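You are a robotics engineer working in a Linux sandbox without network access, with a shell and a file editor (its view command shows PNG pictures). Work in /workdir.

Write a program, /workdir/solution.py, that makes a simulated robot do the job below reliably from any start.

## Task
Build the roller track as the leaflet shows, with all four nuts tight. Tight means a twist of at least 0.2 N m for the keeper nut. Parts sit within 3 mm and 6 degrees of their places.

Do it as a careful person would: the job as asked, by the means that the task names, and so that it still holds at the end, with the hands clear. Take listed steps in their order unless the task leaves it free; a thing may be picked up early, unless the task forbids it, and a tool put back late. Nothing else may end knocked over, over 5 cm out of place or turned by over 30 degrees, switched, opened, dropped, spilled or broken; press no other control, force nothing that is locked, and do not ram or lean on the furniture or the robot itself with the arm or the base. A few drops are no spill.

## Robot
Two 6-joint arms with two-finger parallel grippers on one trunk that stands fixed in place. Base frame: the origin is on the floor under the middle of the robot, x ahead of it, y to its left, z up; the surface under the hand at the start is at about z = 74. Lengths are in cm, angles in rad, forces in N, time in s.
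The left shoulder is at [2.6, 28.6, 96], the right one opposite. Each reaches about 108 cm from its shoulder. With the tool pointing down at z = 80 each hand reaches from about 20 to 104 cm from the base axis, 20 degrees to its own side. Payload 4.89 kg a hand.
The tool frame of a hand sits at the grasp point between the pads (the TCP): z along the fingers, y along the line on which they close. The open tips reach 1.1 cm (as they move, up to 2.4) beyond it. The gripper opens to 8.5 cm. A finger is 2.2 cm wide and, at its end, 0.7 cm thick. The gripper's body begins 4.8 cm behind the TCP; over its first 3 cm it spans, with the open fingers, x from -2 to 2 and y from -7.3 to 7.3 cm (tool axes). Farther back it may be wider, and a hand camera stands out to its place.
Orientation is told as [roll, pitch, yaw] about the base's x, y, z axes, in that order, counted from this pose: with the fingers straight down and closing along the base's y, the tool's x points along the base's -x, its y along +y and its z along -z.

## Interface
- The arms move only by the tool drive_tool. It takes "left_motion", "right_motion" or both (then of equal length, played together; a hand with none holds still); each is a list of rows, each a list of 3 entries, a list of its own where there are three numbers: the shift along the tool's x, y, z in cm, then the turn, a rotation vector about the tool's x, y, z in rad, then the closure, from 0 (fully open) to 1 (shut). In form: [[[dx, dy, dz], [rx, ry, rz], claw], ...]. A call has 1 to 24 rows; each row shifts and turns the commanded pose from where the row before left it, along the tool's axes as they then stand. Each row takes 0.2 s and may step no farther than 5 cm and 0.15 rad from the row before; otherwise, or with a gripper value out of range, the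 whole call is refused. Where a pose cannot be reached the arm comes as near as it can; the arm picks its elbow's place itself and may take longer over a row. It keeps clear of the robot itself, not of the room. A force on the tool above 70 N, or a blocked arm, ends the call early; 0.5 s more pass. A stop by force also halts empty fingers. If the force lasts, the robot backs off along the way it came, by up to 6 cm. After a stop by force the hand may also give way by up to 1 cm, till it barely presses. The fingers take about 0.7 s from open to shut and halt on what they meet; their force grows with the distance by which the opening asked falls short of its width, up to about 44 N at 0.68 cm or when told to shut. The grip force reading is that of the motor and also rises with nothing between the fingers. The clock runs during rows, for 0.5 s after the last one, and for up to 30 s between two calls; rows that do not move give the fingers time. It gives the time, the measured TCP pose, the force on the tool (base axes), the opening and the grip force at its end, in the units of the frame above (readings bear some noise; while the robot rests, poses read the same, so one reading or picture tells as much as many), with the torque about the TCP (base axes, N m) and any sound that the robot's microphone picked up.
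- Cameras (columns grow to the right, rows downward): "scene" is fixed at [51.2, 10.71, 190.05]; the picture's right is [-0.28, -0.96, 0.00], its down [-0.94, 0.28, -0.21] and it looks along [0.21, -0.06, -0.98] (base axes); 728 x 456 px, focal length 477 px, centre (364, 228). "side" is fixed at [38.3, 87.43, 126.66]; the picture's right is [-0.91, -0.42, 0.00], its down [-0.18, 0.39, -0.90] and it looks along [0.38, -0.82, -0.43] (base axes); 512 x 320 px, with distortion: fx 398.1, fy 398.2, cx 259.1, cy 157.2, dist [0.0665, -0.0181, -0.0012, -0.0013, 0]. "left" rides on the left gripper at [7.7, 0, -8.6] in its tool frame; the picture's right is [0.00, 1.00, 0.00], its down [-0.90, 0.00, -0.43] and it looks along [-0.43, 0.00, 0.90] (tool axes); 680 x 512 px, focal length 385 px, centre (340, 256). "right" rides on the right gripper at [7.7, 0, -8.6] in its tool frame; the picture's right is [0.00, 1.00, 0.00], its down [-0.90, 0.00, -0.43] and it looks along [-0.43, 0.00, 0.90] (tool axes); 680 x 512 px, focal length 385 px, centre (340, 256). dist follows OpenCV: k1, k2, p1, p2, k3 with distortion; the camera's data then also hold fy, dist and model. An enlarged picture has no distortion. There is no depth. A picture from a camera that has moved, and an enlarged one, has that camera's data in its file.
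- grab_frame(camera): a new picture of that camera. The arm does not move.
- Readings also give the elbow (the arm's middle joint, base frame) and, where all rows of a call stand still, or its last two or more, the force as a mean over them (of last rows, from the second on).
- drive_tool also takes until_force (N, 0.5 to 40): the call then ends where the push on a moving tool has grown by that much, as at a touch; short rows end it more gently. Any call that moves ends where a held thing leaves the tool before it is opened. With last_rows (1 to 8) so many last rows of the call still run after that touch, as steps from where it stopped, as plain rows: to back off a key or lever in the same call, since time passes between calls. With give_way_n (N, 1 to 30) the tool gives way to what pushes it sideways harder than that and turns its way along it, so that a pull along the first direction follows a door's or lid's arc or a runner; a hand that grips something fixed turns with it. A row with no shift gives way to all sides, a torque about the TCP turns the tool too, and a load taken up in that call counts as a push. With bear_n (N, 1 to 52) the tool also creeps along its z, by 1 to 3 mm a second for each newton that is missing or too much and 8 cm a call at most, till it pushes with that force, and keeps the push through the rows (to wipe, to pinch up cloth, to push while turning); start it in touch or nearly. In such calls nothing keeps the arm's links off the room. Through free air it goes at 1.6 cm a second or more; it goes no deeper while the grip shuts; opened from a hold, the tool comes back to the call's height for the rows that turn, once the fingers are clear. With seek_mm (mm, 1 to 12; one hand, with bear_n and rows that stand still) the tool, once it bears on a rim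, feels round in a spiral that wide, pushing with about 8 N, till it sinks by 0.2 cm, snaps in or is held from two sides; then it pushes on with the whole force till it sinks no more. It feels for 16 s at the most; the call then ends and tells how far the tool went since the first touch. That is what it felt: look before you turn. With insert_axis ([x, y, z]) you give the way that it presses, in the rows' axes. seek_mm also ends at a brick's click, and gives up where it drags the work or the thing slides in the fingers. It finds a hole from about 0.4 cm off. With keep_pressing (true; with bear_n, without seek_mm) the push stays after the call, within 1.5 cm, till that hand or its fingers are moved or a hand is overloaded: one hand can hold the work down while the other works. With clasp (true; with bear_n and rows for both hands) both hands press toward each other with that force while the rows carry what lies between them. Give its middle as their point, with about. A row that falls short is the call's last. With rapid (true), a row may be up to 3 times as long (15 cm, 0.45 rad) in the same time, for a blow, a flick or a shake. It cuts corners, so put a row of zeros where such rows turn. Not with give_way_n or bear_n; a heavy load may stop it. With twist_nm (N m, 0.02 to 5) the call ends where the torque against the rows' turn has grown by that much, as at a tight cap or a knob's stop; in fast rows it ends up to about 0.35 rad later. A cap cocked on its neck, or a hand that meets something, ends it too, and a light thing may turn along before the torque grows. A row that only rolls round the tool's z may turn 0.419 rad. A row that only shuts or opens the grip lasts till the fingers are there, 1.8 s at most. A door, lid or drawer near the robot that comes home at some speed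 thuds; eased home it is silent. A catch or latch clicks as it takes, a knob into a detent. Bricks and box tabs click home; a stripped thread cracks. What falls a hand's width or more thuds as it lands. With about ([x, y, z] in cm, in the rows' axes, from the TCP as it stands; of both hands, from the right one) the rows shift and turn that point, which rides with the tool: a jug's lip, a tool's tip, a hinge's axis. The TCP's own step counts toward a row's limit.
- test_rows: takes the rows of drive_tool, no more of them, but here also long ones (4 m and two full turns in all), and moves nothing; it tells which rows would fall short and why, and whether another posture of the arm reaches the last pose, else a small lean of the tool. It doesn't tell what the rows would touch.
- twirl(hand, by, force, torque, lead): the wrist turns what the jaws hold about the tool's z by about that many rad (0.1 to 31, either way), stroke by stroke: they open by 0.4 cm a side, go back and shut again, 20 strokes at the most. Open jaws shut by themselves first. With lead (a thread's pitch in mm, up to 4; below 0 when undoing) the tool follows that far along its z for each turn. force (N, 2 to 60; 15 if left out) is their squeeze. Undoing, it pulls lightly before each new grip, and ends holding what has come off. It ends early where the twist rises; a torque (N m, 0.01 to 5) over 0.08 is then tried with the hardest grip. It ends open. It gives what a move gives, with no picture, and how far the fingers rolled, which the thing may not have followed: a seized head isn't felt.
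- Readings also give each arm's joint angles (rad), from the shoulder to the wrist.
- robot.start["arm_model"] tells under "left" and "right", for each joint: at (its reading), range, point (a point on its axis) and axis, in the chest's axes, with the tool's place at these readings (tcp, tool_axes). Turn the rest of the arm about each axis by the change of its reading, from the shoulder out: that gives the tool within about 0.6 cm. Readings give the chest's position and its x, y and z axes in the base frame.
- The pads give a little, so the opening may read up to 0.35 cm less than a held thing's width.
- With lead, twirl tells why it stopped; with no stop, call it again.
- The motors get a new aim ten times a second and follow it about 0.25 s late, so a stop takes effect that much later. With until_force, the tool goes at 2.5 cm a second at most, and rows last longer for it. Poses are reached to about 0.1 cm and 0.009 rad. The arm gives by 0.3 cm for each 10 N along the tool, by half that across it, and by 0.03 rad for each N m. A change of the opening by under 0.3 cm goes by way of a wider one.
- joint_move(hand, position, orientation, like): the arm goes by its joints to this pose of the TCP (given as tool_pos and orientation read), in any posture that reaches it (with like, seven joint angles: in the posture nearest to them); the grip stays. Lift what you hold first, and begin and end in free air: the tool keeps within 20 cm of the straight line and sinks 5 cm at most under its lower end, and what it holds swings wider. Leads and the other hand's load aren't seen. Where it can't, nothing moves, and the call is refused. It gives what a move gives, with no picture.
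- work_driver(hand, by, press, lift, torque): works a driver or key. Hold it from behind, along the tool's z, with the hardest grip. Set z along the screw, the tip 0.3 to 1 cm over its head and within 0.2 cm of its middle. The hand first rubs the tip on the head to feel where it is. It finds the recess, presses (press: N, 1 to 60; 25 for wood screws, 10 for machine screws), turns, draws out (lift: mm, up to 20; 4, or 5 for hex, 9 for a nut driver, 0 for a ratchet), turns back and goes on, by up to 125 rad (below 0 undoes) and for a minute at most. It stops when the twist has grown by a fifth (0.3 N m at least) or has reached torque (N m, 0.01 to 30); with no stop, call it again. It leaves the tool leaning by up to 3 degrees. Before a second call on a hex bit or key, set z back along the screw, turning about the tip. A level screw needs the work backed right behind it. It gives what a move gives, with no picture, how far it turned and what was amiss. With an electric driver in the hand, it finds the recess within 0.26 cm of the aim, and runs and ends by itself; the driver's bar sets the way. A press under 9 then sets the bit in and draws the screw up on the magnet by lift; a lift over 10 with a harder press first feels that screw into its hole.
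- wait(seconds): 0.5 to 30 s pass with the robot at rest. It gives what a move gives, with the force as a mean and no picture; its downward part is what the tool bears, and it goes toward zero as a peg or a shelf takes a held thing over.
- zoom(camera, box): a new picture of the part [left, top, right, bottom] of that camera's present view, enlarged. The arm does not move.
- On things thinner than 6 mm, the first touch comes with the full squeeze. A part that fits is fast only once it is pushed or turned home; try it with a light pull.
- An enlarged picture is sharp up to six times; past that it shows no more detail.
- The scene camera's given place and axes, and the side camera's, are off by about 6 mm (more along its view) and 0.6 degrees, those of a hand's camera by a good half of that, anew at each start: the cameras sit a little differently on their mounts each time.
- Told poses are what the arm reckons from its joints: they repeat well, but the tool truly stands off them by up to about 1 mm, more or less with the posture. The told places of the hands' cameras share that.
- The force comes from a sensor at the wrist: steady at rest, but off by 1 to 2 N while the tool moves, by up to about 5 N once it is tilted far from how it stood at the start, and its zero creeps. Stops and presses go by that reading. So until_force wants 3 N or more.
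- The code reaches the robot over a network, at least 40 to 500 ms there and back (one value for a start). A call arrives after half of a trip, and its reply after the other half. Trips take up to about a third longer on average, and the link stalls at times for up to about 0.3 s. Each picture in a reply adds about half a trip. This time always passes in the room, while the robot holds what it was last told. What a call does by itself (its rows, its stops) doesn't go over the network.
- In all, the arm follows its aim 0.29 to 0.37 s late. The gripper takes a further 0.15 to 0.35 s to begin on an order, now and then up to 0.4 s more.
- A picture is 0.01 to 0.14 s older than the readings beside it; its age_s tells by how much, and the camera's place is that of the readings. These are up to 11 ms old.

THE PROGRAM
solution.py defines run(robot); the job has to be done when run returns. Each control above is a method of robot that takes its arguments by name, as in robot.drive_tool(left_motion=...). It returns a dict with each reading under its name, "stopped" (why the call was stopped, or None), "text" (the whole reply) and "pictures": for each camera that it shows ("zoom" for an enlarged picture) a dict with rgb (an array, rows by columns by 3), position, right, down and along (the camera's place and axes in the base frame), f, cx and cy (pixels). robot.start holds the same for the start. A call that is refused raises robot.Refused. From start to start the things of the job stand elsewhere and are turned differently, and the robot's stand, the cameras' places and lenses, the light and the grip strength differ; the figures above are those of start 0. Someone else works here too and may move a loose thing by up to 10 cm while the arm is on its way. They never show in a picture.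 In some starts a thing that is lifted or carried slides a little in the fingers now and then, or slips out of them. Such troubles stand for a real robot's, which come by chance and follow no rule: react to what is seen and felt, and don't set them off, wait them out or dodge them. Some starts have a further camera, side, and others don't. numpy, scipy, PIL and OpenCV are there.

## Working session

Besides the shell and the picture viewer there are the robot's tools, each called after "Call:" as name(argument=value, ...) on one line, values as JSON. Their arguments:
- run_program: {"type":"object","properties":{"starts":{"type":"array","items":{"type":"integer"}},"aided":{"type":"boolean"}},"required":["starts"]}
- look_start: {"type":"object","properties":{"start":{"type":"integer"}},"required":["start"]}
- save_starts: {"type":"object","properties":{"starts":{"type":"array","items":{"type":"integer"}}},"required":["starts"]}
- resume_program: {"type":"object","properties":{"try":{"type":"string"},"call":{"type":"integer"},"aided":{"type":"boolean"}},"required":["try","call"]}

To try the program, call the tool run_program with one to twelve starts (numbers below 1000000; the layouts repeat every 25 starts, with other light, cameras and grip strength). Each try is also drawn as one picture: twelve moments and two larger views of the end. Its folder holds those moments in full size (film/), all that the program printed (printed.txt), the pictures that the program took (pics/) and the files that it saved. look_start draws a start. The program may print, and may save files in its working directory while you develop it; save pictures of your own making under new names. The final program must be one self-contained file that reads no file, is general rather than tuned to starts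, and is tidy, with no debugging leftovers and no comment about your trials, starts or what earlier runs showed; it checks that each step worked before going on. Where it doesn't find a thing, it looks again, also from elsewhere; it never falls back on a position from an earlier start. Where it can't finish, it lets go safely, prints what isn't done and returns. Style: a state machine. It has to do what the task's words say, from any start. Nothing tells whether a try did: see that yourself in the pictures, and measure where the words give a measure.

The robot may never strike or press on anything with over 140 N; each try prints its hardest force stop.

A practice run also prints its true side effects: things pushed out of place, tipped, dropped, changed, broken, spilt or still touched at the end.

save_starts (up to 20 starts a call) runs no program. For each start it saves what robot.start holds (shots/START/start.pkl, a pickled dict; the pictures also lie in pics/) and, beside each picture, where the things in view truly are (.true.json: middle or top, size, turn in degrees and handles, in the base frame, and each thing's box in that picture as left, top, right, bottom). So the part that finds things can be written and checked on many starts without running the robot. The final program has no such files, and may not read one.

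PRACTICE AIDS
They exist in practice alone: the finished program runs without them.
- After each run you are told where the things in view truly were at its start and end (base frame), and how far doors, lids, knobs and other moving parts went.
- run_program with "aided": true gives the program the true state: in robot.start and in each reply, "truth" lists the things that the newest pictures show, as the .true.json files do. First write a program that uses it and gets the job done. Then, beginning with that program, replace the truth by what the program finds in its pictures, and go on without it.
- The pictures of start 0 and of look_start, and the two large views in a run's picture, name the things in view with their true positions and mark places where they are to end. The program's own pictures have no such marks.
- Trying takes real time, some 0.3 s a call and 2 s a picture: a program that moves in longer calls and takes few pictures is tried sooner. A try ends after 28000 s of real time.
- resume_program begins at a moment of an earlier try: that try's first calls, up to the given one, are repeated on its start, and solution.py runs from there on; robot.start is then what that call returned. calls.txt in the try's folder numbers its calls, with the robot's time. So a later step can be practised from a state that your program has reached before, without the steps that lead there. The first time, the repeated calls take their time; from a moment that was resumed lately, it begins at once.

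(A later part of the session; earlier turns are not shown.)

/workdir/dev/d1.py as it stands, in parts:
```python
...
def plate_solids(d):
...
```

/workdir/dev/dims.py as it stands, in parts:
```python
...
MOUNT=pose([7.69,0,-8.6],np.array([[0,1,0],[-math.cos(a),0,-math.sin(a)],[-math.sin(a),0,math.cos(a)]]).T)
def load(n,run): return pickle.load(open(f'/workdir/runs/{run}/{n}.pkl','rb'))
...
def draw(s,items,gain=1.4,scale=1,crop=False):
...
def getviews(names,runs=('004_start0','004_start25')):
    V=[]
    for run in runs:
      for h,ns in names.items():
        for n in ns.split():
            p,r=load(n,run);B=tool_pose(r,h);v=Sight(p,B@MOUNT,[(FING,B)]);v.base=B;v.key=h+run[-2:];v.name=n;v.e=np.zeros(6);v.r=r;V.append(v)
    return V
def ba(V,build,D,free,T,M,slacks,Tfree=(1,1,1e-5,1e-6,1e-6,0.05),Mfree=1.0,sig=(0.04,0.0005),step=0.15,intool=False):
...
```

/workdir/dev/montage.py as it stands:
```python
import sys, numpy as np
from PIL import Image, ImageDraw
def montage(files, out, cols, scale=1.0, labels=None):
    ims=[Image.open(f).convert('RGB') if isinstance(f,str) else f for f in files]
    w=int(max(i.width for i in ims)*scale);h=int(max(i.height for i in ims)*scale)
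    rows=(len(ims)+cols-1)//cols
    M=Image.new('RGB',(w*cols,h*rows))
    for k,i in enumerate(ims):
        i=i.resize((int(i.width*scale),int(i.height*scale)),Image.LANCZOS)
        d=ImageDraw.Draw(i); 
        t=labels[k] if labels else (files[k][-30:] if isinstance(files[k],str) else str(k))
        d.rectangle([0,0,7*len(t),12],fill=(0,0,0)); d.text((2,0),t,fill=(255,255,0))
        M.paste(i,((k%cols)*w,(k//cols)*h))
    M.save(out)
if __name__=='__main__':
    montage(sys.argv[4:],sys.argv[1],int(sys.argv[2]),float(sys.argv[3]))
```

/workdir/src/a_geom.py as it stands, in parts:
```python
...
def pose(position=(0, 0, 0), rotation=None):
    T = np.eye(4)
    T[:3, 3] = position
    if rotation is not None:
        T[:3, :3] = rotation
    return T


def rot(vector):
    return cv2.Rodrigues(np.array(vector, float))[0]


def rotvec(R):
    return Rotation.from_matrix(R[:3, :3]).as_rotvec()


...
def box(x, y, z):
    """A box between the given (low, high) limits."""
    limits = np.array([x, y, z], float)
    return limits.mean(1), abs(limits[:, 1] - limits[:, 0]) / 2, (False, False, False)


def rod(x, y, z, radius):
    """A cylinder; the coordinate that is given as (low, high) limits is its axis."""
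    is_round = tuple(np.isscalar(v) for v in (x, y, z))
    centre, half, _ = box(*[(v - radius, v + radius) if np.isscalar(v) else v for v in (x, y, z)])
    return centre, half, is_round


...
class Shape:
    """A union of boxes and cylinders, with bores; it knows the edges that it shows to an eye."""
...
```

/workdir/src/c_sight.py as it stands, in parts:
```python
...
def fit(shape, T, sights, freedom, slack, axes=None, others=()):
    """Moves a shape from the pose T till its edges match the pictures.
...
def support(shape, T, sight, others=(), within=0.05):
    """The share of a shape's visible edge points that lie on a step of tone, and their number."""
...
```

View /workdir/dev/m1.png

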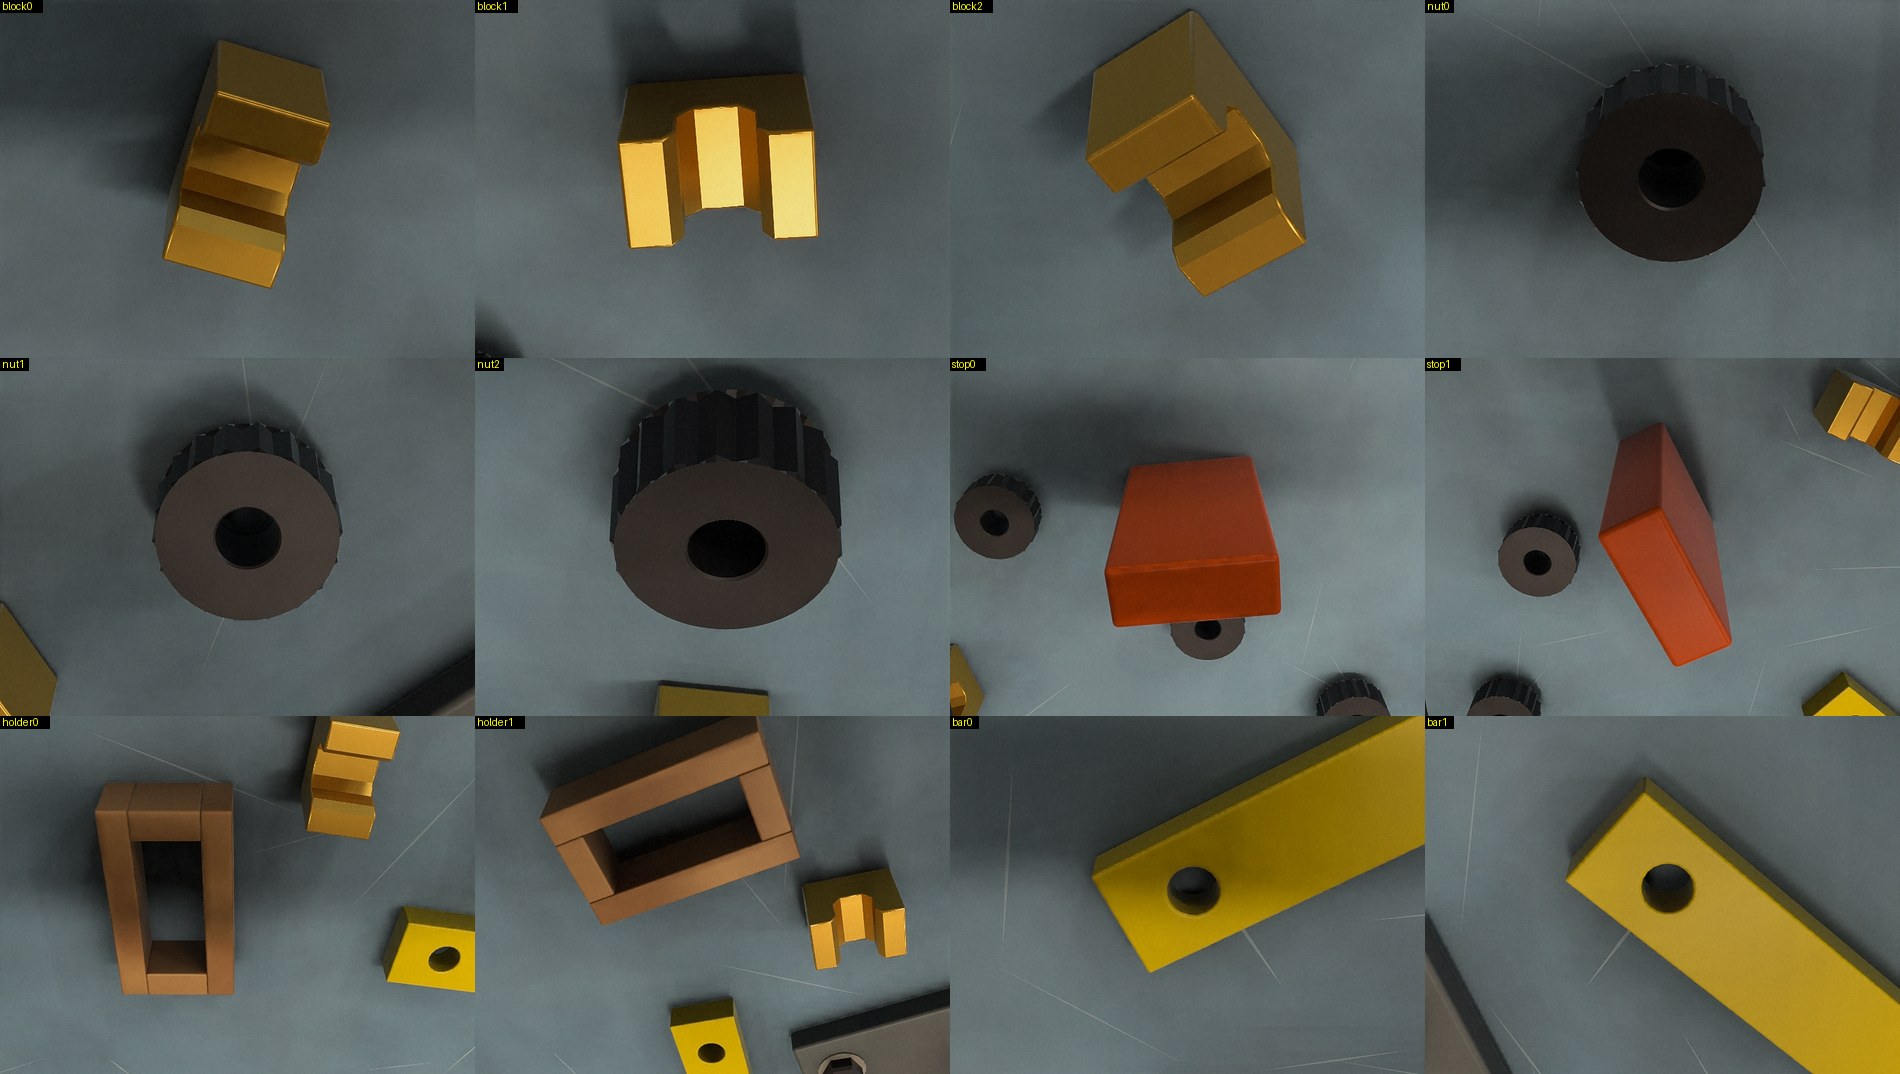

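View /workdir/dev/m2.png

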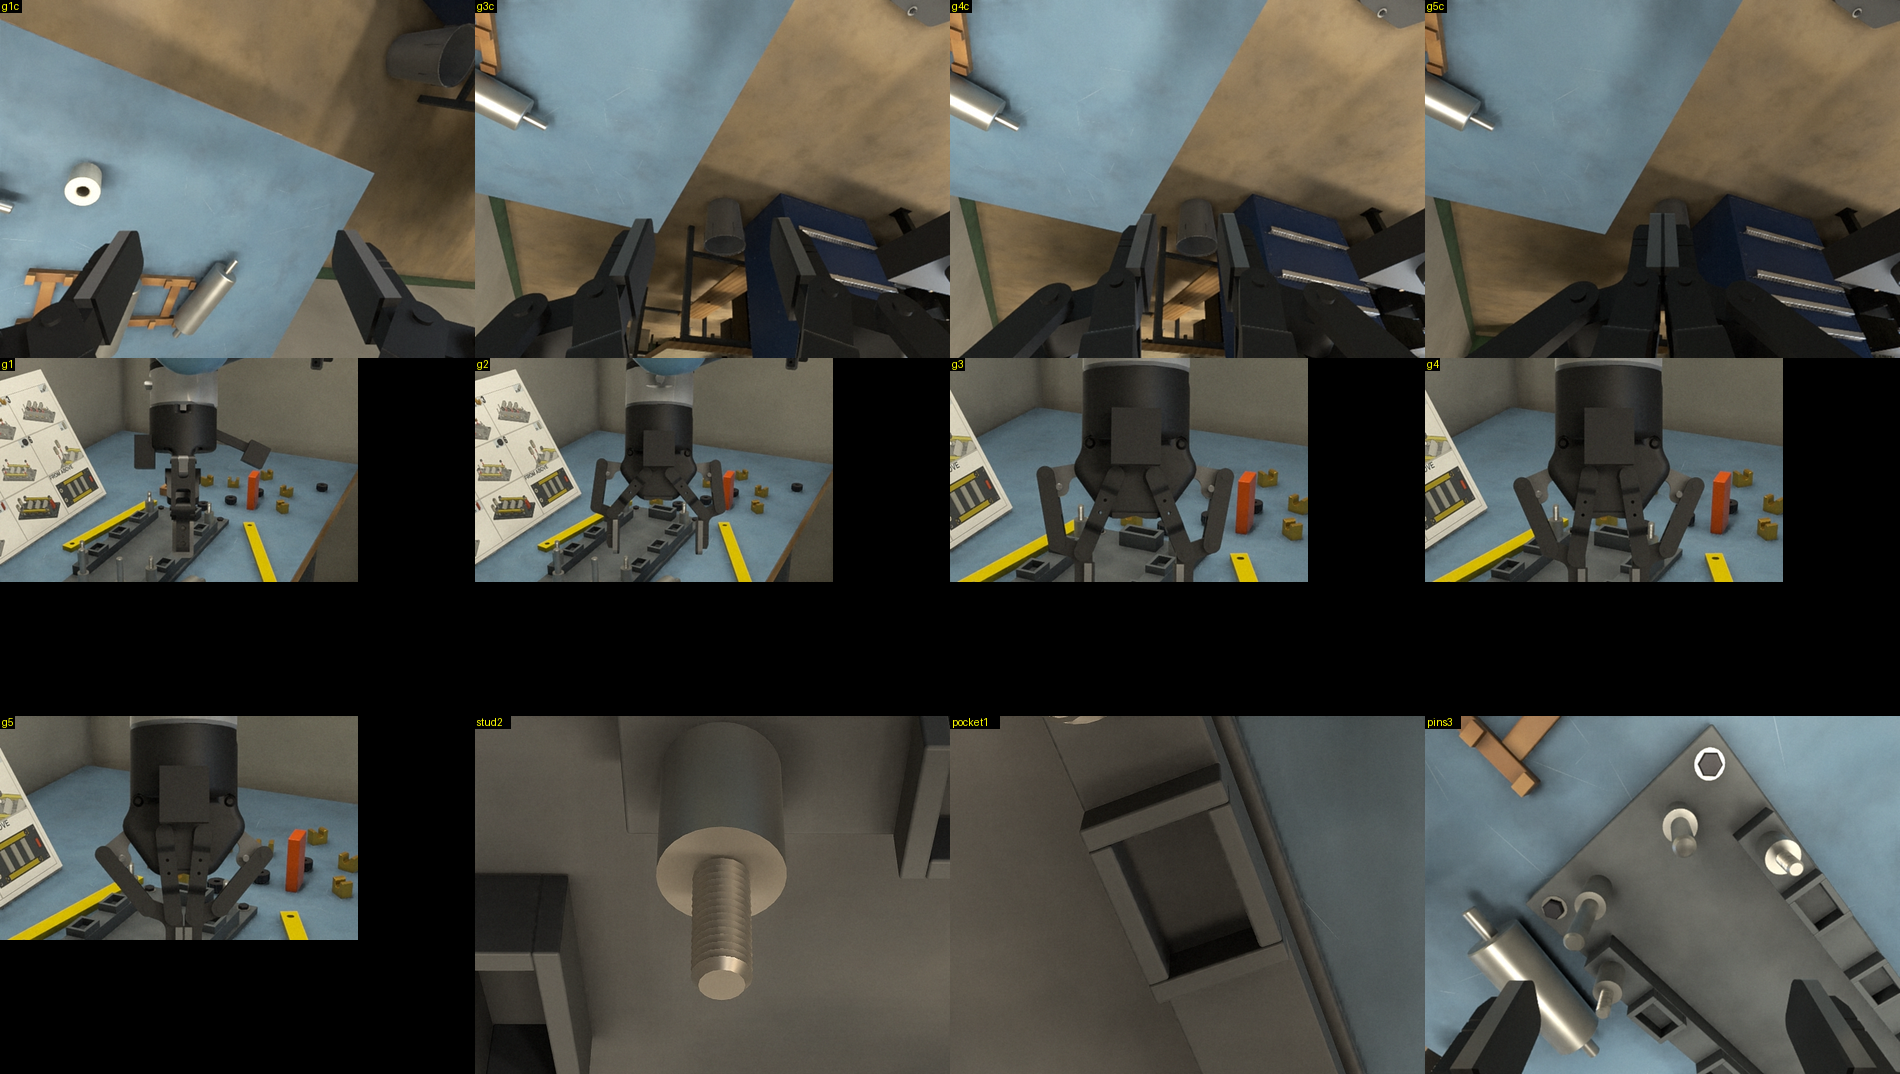

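```bash
cd /workdir/dev && cat > d2.py <<'EOF'
from dims import *
_,_,M0=pickle.load(open('d1.pkl','rb'))
def G(d): return type('g',(),d)
def yaw(p,a): return pose(p,rot([0,0,math.radians(a)]))
def go(name,views,build,D,T,free=None,Tfree=(1,1,1e-5,1e-6,1e-6,0.05),runs=('004_start0','004_start25')):
    V=getviews(views,runs)
    for v in V: v.camera=v.base@M0[v.key]@MOUNT
    T=fit(Shape(build(D),0.1),T,V,(1,1,1e-3,1e-4,1e-4,0.1),0.3)
    D,T,M=ba(V,build,D,free or list(D),T,M0,[0.25,0.2,0.15,0.1,0.06,0.04,0.04],Tfree=Tfree,Mfree=1e-5,step=0.08,sig=(0.02,0.0002))
    sh=Shape(build(D),0.05)
    print(name,[np.round(support(sh,T,v)[0],2) for v in V])
    return [draw(v,[(sh,T,(255,0,0))],1.2) for v in V[:3]]
ims=[]
def roller(d):
    g=G(d); return [rod(0,(-g.h,g.h),g.z,g.r),rod(0,(-g.l,g.l),g.z,g.a)]
ims+=go('roller',{'left':'roller0 roller1 roller2'},roller,dict(h=5,l=7.2,r=1.9,a=0.4,z=1.9),yaw([73.1,14.2,74],168),runs=('004_start0',))
def guide(d):
    g=G(d); return [rod(0,0,(0,g.h),g.r),rod(0,0,(g.h,g.h+0.001),g.b)]
ims+=go('guide',{'left':'guide0 guide1 guide2'},guide,dict(h=4,r=1.4,b=0.55),yaw([70.6,26.2,74],0))
ims+=go('nut',{'right':'nut0 nut1 nut2'},guide,dict(h=1.5,r=1.3,b=0.45),yaw([84.4,-23.2,74],0))
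def block(d):
    g=G(d); return [box((-g.x,g.x),(-g.y,g.y),(0,g.f)),box((-g.x,-g.s),(-g.y,g.y),(g.f,g.z)),box((g.s,g.x),(-g.y,g.y),(g.f,g.z))]
ims+=go('block',{'right':'block0 block1 block2'},block,dict(x=1.3,y=0.8,z=2.2,f=1.2,s=0.65),yaw([70.7,-38.3,74],-17))
montage(ims,'m1.png',3,0.9,['']*len(ims))
EOF
python d2.py
```

```text
T [73.119 14.171 74.   ] [ -0.     -0.    167.833]
{'h': 4.872, 'l': 7.126, 'r': 1.907, 'a': 0.501, 'z': 1.71}
roller [np.float64(0.91), np.float64(0.72), np.float64(0.9)]
T [70.609 26.143 74.   ] [ 0. -0.  0.]
{'h': 3.881, 'r': 1.393, 'b': 0.528}
guide [np.float64(0.94), np.float64(0.97), np.float64(0.96), np.float64(0.99), np.float64(0.97), np.float64(1.0)]
T [ 84.412 -23.22   74.   ] [-0.    -0.    -0.001]
{'h': 1.437, 'r': 1.245, 'b': 0.431}
nut [np.float64(0.89), np.float64(0.98), np.float64(1.0), np.float64(0.85), np.float64(0.94), np.float64(0.98)]
T [ 70.696 -38.321  74.   ] [ -0.     -0.    -17.191]
{'x': 1.262, 'y': 0.784, 'z': 2.155, 'f': 1.039, 's': 0.695}
block [np.float64(0.94), np.float64(0.81), np.float64(0.84), np.float64(0.92), np.float64(0.81), np.float64(0.83)]
```

View /workdir/dev/m1.png

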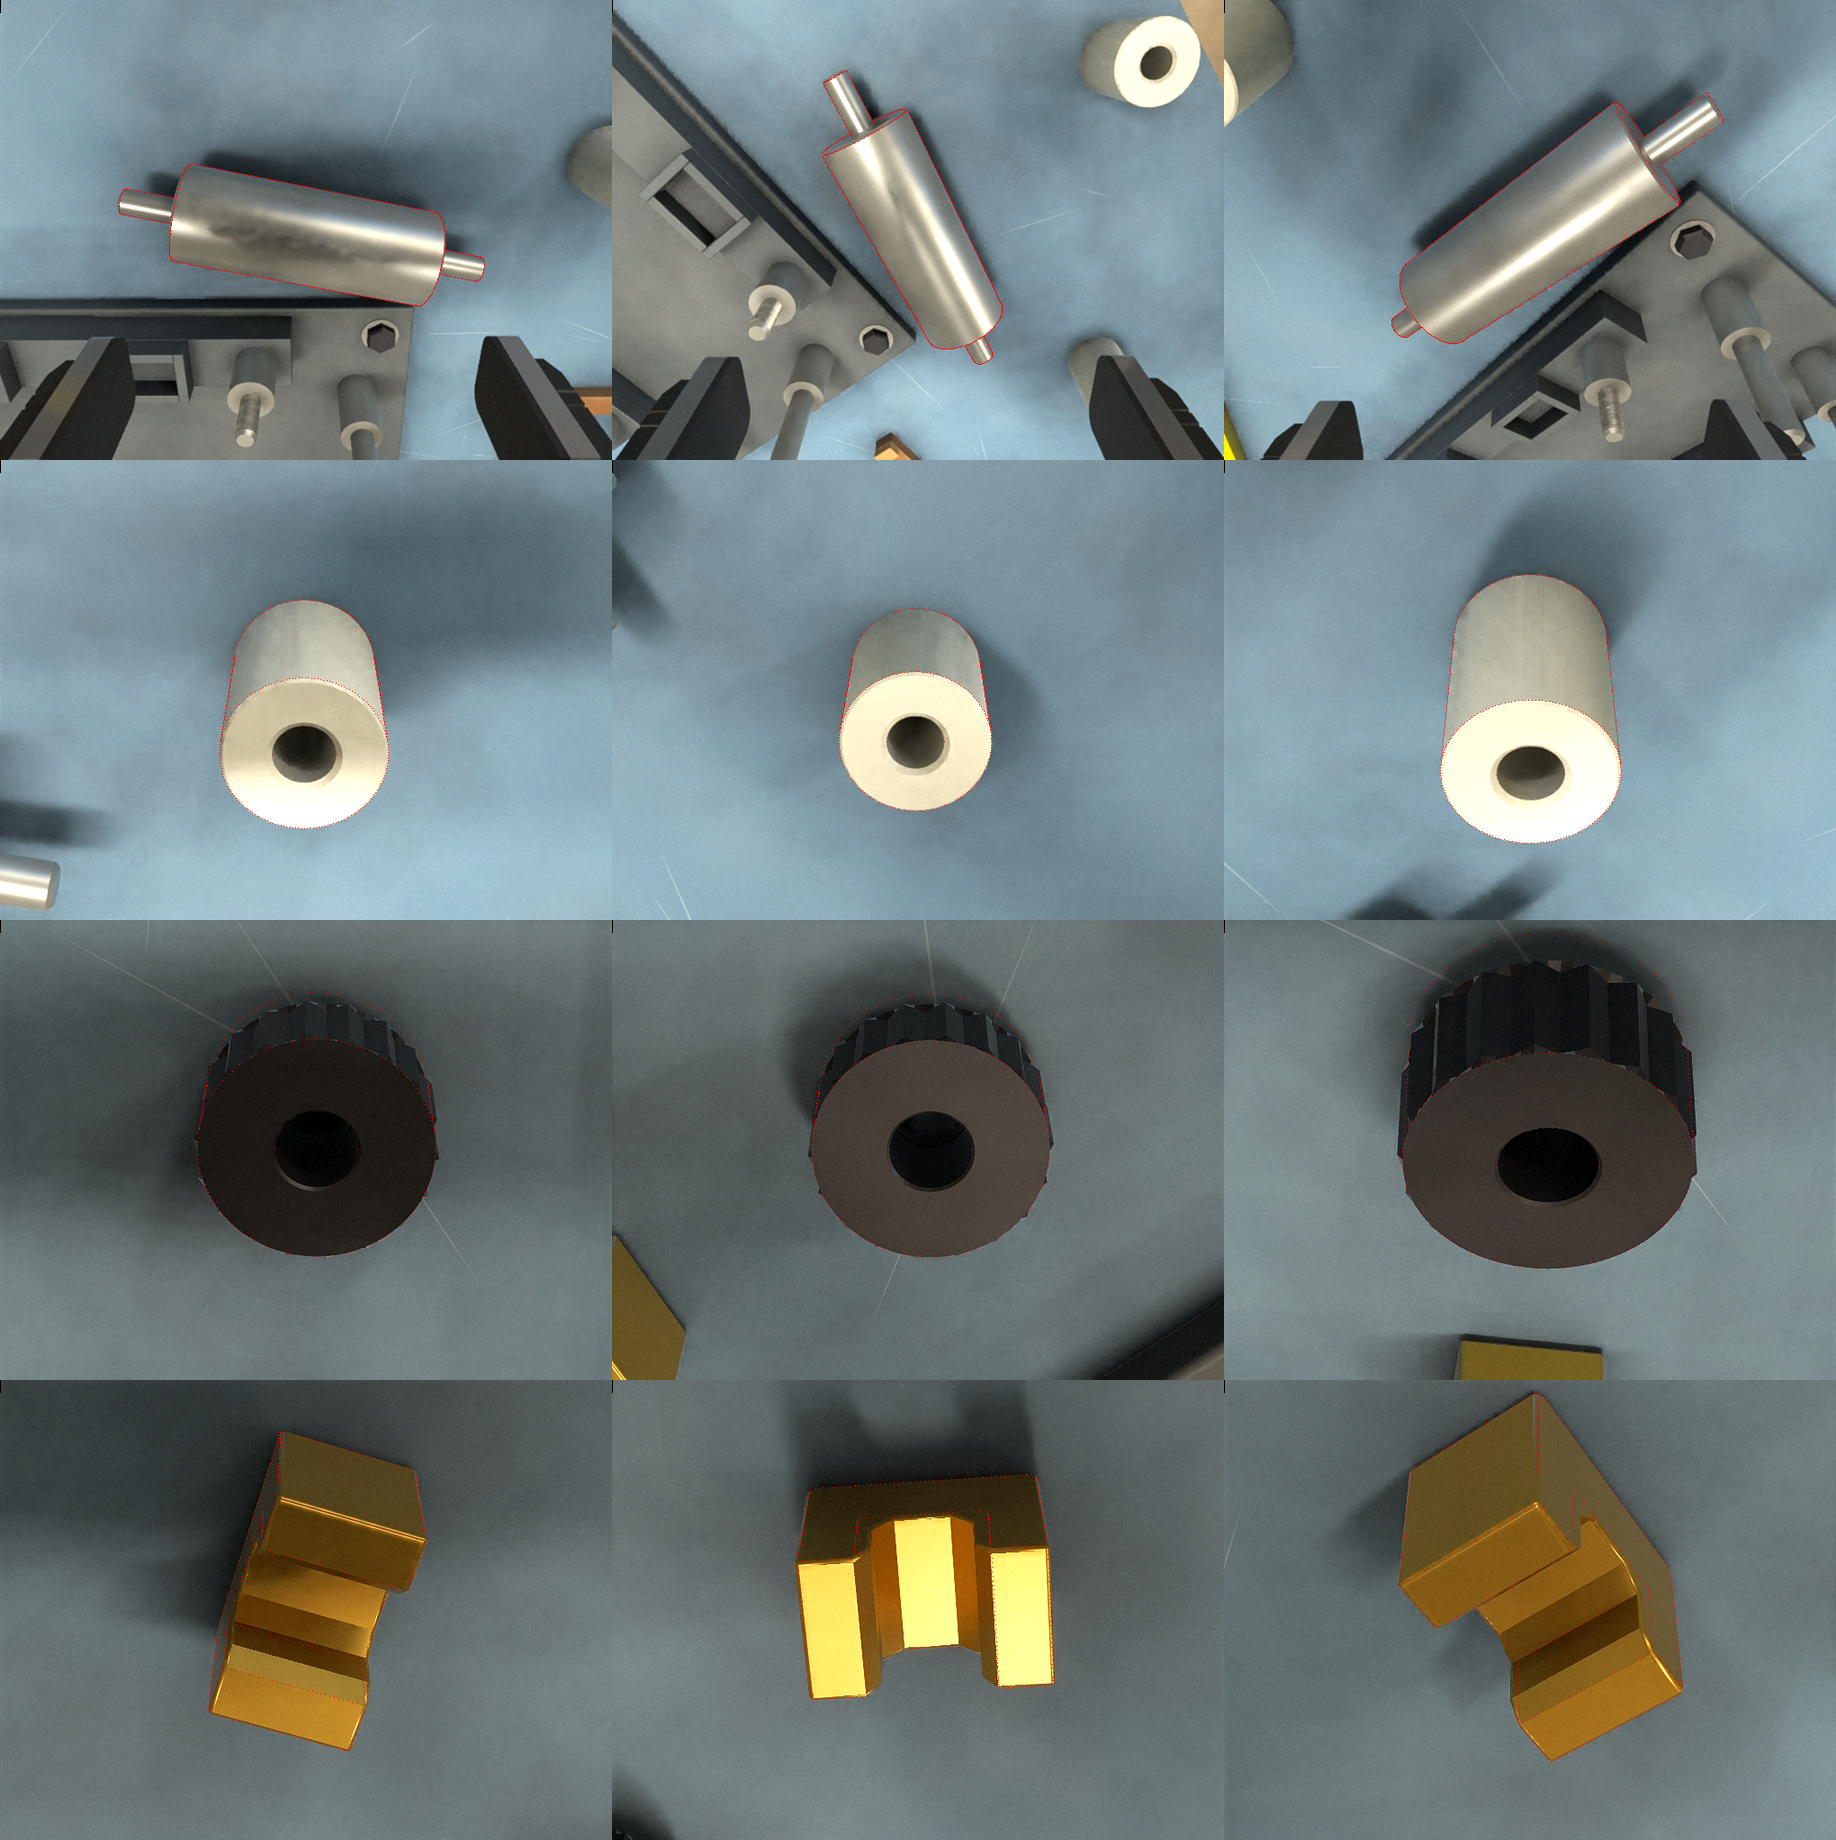

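```bash
cd /workdir && python - <<'EOF'
import json,glob
for s in range(20):
    seen={}
    for f in glob.glob(f'shots/{s}/pics/*.true.json'):
        for t in json.load(open(f))['things']: seen[(t['name'],tuple(t['centre']))]=t
    print(s,len(seen),[(t['centre'],t['yaw'],t['tilt']) for t in seen.values() if t['name']=='track roller'])
    odd=[(t['name'],t['centre'],t['tilt']) for t in seen.values() if t['name']!='track roller' and (t['tilt']>0 or t['foot_top_z'][0]>74.05)]
    if odd: print('    ODD',odd)
print(set(k[0] for k in seen))
EOF
tail -30 runs/004_start0/printed.txt | cut -c1-600; python - <<'EOF'
import pickle
d=pickle.load(open('/workdir/shots/0/start.pkl','rb'))
print(d.keys()); print(d['text'][:3000]); print(d['arm_model'])
EOF
```

```text
0 16 [([73.1, 14.2, 75.9], 168.0, 0), ([86.5, 32.9, 76.7], -90.0, 2), ([84.5, 44.6, 75.9], -107.0, 0)]
1 16 [([82.9, 24.3, 76.7], -74.0, 10), ([98.9, 8.4, 75.9], -12.0, 0), ([72.7, 19.1, 75.9], -79.0, 146)]
2 16 [([69.8, 26.1, 75.9], -74.0, 0), ([86.5, 32.9, 76.7], -90.0, 2), ([87.5, 44.8, 76.1], 94.0, 90)]
3 16 [([95.0, 24.2, 75.9], -51.0, 56), ([78.1, 32.9, 76.3], -88.0, 12), ([70.5, 49.1, 75.9], -162.0, 0)]
4 16 [([93.9, -42.9, 75.9], 50.0, 0), ([102.0, -33.5, 75.9], -68.0, 0), ([84.5, -16.8, 75.9], -87.0, 0)]
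5 16 [([86.0, 22.2, 76.6], -26.0, 4), ([86.5, 32.9, 76.7], -90.0, 2), ([68.7, 45.2, 75.9], -132.0, 0)]
6 16 [([71.9, 22.0, 75.9], -89.0, 0), ([102.6, 30.3, 75.9], 170.0, 0), ([89.3, 46.8, 75.9], -134.0, 79)]
7 16 [([74.6, 19.9, 75.9], -172.0, 101), ([86.7, 27.4, 76.2], -5.0, 4), ([71.7, 31.5, 75.9], 83.0, 0)]
8 16 [([69.6, 17.6, 75.9], -85.0, 0), ([70.1, 4.4, 75.9], 110.0, 0), ([76.2, 32.5, 75.9], -159.0, 0)]
9 16 [([102.5, 8.9, 75.9], 151.0, 169), ([71.8, 35.3, 75.9], -72.0, 0), ([94.9, 38.2, 75.9], -168.0, 61)]
10 16 [([66.8, 27.9, 75.9], -21.0, 0), ([67.8, 7.7, 75.9], 19.0, 54), ([89.6, 41.0, 75.9], 135.0, 11)]
11 16 [([70.5, 45.2, 75.9], -43.0, 0), ([86.5, 13.5, 76.9], 19.0, 1), ([94.4, 46.9, 75.9], -71.0, 0)]
12 16 [([72.6, 15.5, 76.4], -83.0, 6), ([73.7, 33.8, 75.9], 166.0, 0), ([85.4, 16.1, 76.9], -14.0, 0)]
13 16 [([69.7, -35.1, 75.9], 133.0, 0), ([100.6, -35.0, 75.9], -125.0, 0), ([81.2, -14.0, 75.9], 13.0, 0)]
14 16 [([64.6, 11.7, 75.9], -8.0, 0), ([86.5, 22.9, 76.7], -90.0, 2), ([77.2, 15.7, 75.9], -110.0, 56)]
15 16 [([86.5, 25.4, 76.7], -90.0, 2), ([86.5, 32.9, 76.7], -90.0, 2), ([76.8, 45.3, 75.9], -54.0, 0)]
16 16 [([75.3, 18.7, 75.9], 179.0, 52), ([86.9, 49.8, 75.9], -124.0, 0), ([86.5, 40.4, 76.7], -90.0, 2)]
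17 16 [([84.9, -6.4, 76.9], -20.0, 0), ([72.1, 29.2, 75.9], 0.0, 0), ([94.2, 40.3, 75.9], 77.0, 0)]
18 16 [([84.6, 15.8, 76.9], -168.0, 26), ([77.2, 50.0, 75.9], 107.0, 0), ([96.9, 25.4, 75.9], -169.0, 0)]
19 16 [([97.9, -0.2, 75.9], 23.0, 0), ([81.3, 22.7, 76.6], 107.0, 10), ([75.4, 39.0, 75.9], 100.0, 0)]
{'keeper nut', 'guide roller', 'keeper bar', 'track roller', 'length stop', 'bearing block'}
pic 1.0 ['stopped', 'text', '4.00 times; it has an f, cx and cy of its own']
move right [78.5 -7.5 86. ] -> [78.51 -7.45 85.99] rot err [ 0.001 -0.002 -0.004] F [-0.1, -0.2, -0.3] op 8.53 None clk 96.4 real 2.6 []
pic 1.3 ['stopped', 'text', '4.00 times; it has an f, cx and cy of its own']
move right [78.5 -7.5 86. ] -> [78.45 -7.49 85.98] rot err [-0.     0.002  0.005] F [-0.1, -1.2, 0.5] op 8.53 None clk 99.6 real 3.0 []
pic 0.9 ['stopped', 'text', '4.00 times; it has an f, cx and cy of its own']
move right [ 78.5 -12.   88. ] -> [ 78.49 -11.97  87.98] rot err [-0.004  0.001 -0.004] F [0.4, 0.6, -0.8] op 8.53 None clk 101.1 real 1.0 []
pic 0.9 ['stopped', 'text', '4.00 times; it has an f, cx and cy of its own']
move right [ 78.5 -12.   88. ] -> [ 78.5  -11.94  88.  ] rot err [ 0.002 -0.001  0.001] F [0.0, 0.0, 0.0] op 8.53 None clk 103.8 real 2.6 []
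pic 1.3 ['stopped', 'text', '4.00 times; it has an f, cx and cy of its own']
move right [ 78.5 -12.   86. ] -> [ 78.53 -12.    86.04] rot err [ 0.004 -0.003  0.002] F [0.8, 0.4, 0.1] op 8.53 None clk 106.8 real 2.1 []
pic 0.9 ['stopped', 'text', '4.00 times; it has an f, cx and cy of its own']
move right [ 85 -16  85] -> [ 85.   -16.01  85.07] rot err [-0.002 -0.002 -0.   ] F [-0.2, 0.2, -0.1] op 8.53 None clk 108.7 real 1.3 []
pic 1.0 ['stopped', 'text', '2.99 times; it has an f, cx and cy of its own']
move right [ 85 -16  85] -> [ 85.02 -16.01  84.92] rot err [-0.001  0.003 -0.004] F [0.0, -0.3, -0.1] op 8.53 None clk 111.5 real 1.8 []
pic 1.2 ['stopped', 'text', '2.99 times; it has an f, cx and cy of its own']
move right [ 85 -16  85] -> [ 85.03 -16.    84.94] rot err [-0.001  0.002 -0.003] F [0.3, -0.2, 0.3] op 8.53 None clk 116.0 real 3.3 []
pic 0.9 ['stopped', 'text', '2.99 times; it has an f, cx and cy of its own']
move right [ 72.3 -18.   84.5] -> [ 72.27 -18.13  84.44] rot err [-0.002 -0.004  0.002] F [0.2, -0.2, 0.0] op 8.53 None clk 118.8 real 1.7 []
pic 1.2 ['stopped', 'text', '4.00 times; it has an f, cx and cy of its own']
move right [ 72.3 -18.   84.5] -> [ 72.29 -18.01  84.52] rot err [ 0.003 -0.001  0.001] F [0.6, -0.5, -0.1] op 8.53 None clk 121.5 real 1.6 []
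pic 0.9 ['stopped', 'text', '4.00 times; it has an f, cx and cy of its own']
move right [ 85   0 101] -> [83.92 -1.39 99.72] rot err [ 0.003 -0.004  0.091] F [0.6, 0.3, 0.0] op 8.53 None clk 124.3 real 2.0 []
pic 1.0 ['stopped', 'text', '1.00 times; it has an f, cx and cy of its own']
move right [85  0 97] -> [84.38 -0.73 98.11] rot err [ 0.008 -0.005 -0.539] F [0.2, 0.2, 0.3] op 8.53 None clk 126.4 real 1.3 []
pic 1.4 ['stopped', 'text', '1.00 times; it has an f, cx and cy of its own']
move right [85  0 97] -> [84.49 -0.37 97.38] rot err [-0.003 -0.011  0.824] F [0.0, 0.1, 0.0] op 8.53 None clk 129.4 real 2.1 []
pic 1.1 ['stopped', 'text', '1.00 times; it has an f, cx and cy of its own']
move right [85  0 94] -> [ 8.495e+01 -2.000e-02  9.408e+01] rot err [-0.     0.005  0.003] F [0.3, -0.3, 0.1] op 8.53 None clk 134.7 real 3.4 []
pic 1.6 ['stopped', 'text', '1.00 times; it has an f, cx and cy of its own']
T1 154.1469566822052
dict_keys(['stopped', 'text', 'clock', 'left_tool_pos', 'left_orientation', 'left_ft_force', 'left_torque', 'left_opening', 'left_grasp_force', 'left_joint angles', 'left_elbow', 'right_tool_pos', 'right_orientation', 'right_ft_force', 'right_torque', 'right_opening', 'right_grasp_force', 'right_joint angles', 'right_elbow', 'chest position', 'chest axes', 'pictures', 'arm_model'])
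clock: 0.0
left_tool_pos: [53.74, 15.94, 106.7]
left_orientation: [0.0, 0.0, 0.0]
left_ft_force: [0.0, 0.0, 0.0]
left_torque: [0.0, 0.0, 0.0]
left_opening: 8.53
left_grasp_force: 0.1
left_joint angles: [0.251, 0.099, 0.0, 1.662, 1.761, 1.571, 0.25]
left_elbow: [9.9, 40.31, 138.29]
right_tool_pos: [64.76, -33.77, 105.12]
right_orientation: [0.0, 0.0, 0.0]
right_ft_force: [0.0, 0.0, 0.0]
right_torque: [0.0, 0.0, 0.0]
right_opening: 8.53
right_grasp_force: 0.0
right_joint angles: [-0.089, 0.223, 0.0, 1.555, 1.78, 1.571, -0.089]
right_elbow: [15.52, -42.12, 137.4]
chest position: [0.01, -0.0, 96.01]
chest axes: [[1.0, 0.0, 0.0], [0.0, 1.0, 0.0], [0.0, 0.0, 1.0]]
{'left': {'at': [0.25063, 0.09896, 0.0, 1.66173, 1.76139, 1.5708, 0.25045], 'range': [[-2.96706, 2.96706], [-1.65806, 1.95477], [0.0, 0.0], [0.03491, 2.86234], [-1.15192, 4.76475], [-2.96706, 2.96706], [-3.05433, 3.05433]], 'point': [[6.0, 42.0, 0.0], [2.58, 28.63, 0.0], [2.58, 28.63, 0.0], [9.9, 40.28, 42.29], [47.19, 30.73, 34.89], [44.04, 18.43, 34.89], [53.73, 15.94, 24.9]], 'axis': [[0.0, 0.0, -1.0], [0.2481, 0.9687, 0.0], [0.0, 0.0, 0.0], [0.2481, 0.9687, 0.0], [-0.2481, -0.9687, 0.0], [0.9687, -0.2481, 0.0006], [-0.0006, 0.0002, 1.0]], 'slides': [False, False, False, False, False, False, False], 'tcp': [53.74, 15.94, 10.69], 'tool_axes': [[-1.0, 0.0003, -0.0006], [0.0003, 1.0, -0.0002], [0.0006, -0.0002, -1.0]]}, 'right': {'at': [-0.08849, 0.22393, 0.0, 1.55544, 1.77954, 1.5708, -0.08866], 'range': [[-2.96706, 2.96706], [-1.65806, 1.95477], [0.0, 0.0], [0.03491, 2.86234], [-1.15192, 4.76475], [-2.96706, 2.96706], [-3.05433, 3.05433]], 'point': [[6.0, -42.0, 0.0], [7.22, -28.25, 0.0], [7.22, -28.25, 0.0], [15.47, -42.14, 41.44], [53.67, -45.53, 33.32], [54.79, -32.88, 33.32], [64.75, -33.76, 23.32]], 'axis': [[0.0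, 0.0, 1.0], [0.0884, 0.9961, 0.0], [0.0, 0.0, 0.0], [0.0884, 0.9961, 0.0], [-0.0884, -0.9961, 0.0], [-0.9961, 0.0884, -0.0001], [0.0001, 0.0, -1.0]], 'slides': [False, False, False, False, False, False, False], 'tcp': [64.75, -33.76, 9.12], 'tool_axes': [[-1.0, -0.0001, -0.0001], [-0.0001, 1.0, 0.0], [0.0001, 0.0, -1.0]]}}
```

```bash
cd /workdir/dev && cat > d3.py <<'EOF'
from d1 import *
D,T,M=pickle.load(open('d1.pkl','rb'))
for k in 'pz rz wz sz tz gz hz kz bz'.split(): D[k]+=0.18
D['pz']=1.0
for k in M: M[k]=pose([0,0,-0.18])@M[k]
def solids(d):
    S=plate_solids(d)
    c,h,r=S[0]; S[0]=box((-d['px'],d['px']),(-d['py'],d['py']),(d['p0'],d['pz'])); return S
D['p0']=0.15
V=getviews({'left':'roller0 roller1 pins0 pins1 pins2 pins3','right':'pocket0 pocket1 pocket2 pocket3 stud0 stud1 stud2 socket0 socket1 socket2 plate0 plate1 plate2 plate3'})
D,T,M=ba(V,solids,D,[k for k in D if k not in('ps','pz')],T,M,[0.15,0.1,0.1,0.06,0.06,0.04,0.04])
for k in M: print(k,M[k][:3,3],rotvec(M[k])*57.3)
pickle.dump((D,T,M),open('d3.pkl','wb'))
def fing(d):
    g=type('g',(),d)
    return [box((g.x0,g.x1),(g.y0+s*g.w,g.y0+s*(g.w+g.t)),(g.z0,g.z1)) for s in(-1,1)]
ims=[]
for run in ('004_start0','004_start25'):
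  for h,ns in (('left','rack0 rack1 rack2'),('right','plate0 plate1 plate2 plate3')):
    W=getviews({h:ns},(run,))
    for v in W: v.blockers=[]
    F=dict(x0=-1.1,x1=1.1,y0=0,w=4.27,t=0.7,z0=-2.7,z1=1.1)
    F,_,_=ba(W,fing,F,list(F),pose(),M,[0.25,0.2,0.15,0.1,0.06,0.04,0.04],Tfree=[1e-6]*6,Mfree=1e-6,step=0.08,intool=True)
    sh=Shape(fing(F),0.05); ims.append(draw(W[0],[(sh,W[0].base,(255,0,0))],2,2).crop((0,600,1360,1024)))
montage(ims,'m1.png',1,1,['']*4)
EOF
python d3.py
```

```text
T [85.001 -0.01  74.   ] [-0.     0.     0.022]
{'px': 8.003, 'py': 18.93, 'rx': 6.394, 'ry': 13.482, 'rz': 2.78, 'wz': 3.737, 'wt': 0.386, 'sy': 11.996, 'sr': 0.9, 'tr': 0.397, 'sz': 4.98, 'tz': 6.791, 'gx': 3.397, 'gy': 16.491, 'gr': 0.902, 'gz': 3.984, 'hr': 0.491, 'hz': 8.057, 'ky': -16.196, 'kix': 2.041, 'kiy': 0.846, 'kt': 0.487, 'kz': 2.936, 'ix': 0.851, 'iy': 1.346, 'bx': 6.693, 'by': 17.575, 'br': 0.712, 'bz': 1.13, 'p0': 0.155}
left25 [-0.179  0.165 -0.003] [ 0.087 -0.016 -0.142]
leftt0 [ 0.098 -0.019  0.277] [-0.013  0.33   0.192]
right25 [-0.221 -0.446  0.111] [ 0.162 -0.036 -0.014]
rightt0 [-0.347 -0.083  0.193] [ 0.196 -0.423 -0.12 ]
T [ 0. -0.  0.] [ 0.  0. -0.]
{'x0': -1.144, 'x1': 1.262, 'y0': -0.014, 'w': 4.295, 't': 0.507, 'z0': -2.734, 'z1': 1.197}
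T [ 0. -0.  0.] [-0. -0.  0.]
{'x0': -1.126, 'x1': 1.29, 'y0': -0.005, 'w': 4.276, 't': 0.492, 'z0': -2.594, 'z1': 1.151}
T [0. 0. 0.] [ 0.  0. -0.]
{'x0': -1.162, 'x1': 1.264, 'y0': 0.0, 'w': 4.268, 't': 0.493, 'z0': -2.757, 'z1': 1.204}
T [0. 0. 0.] [-0. -0. -0.]
{'x0': -1.137, 'x1': 1.265, 'y0': 0.0, 'w': 4.295, 't': 0.502, 'z0': -2.743, 'z1': 1.205}
```

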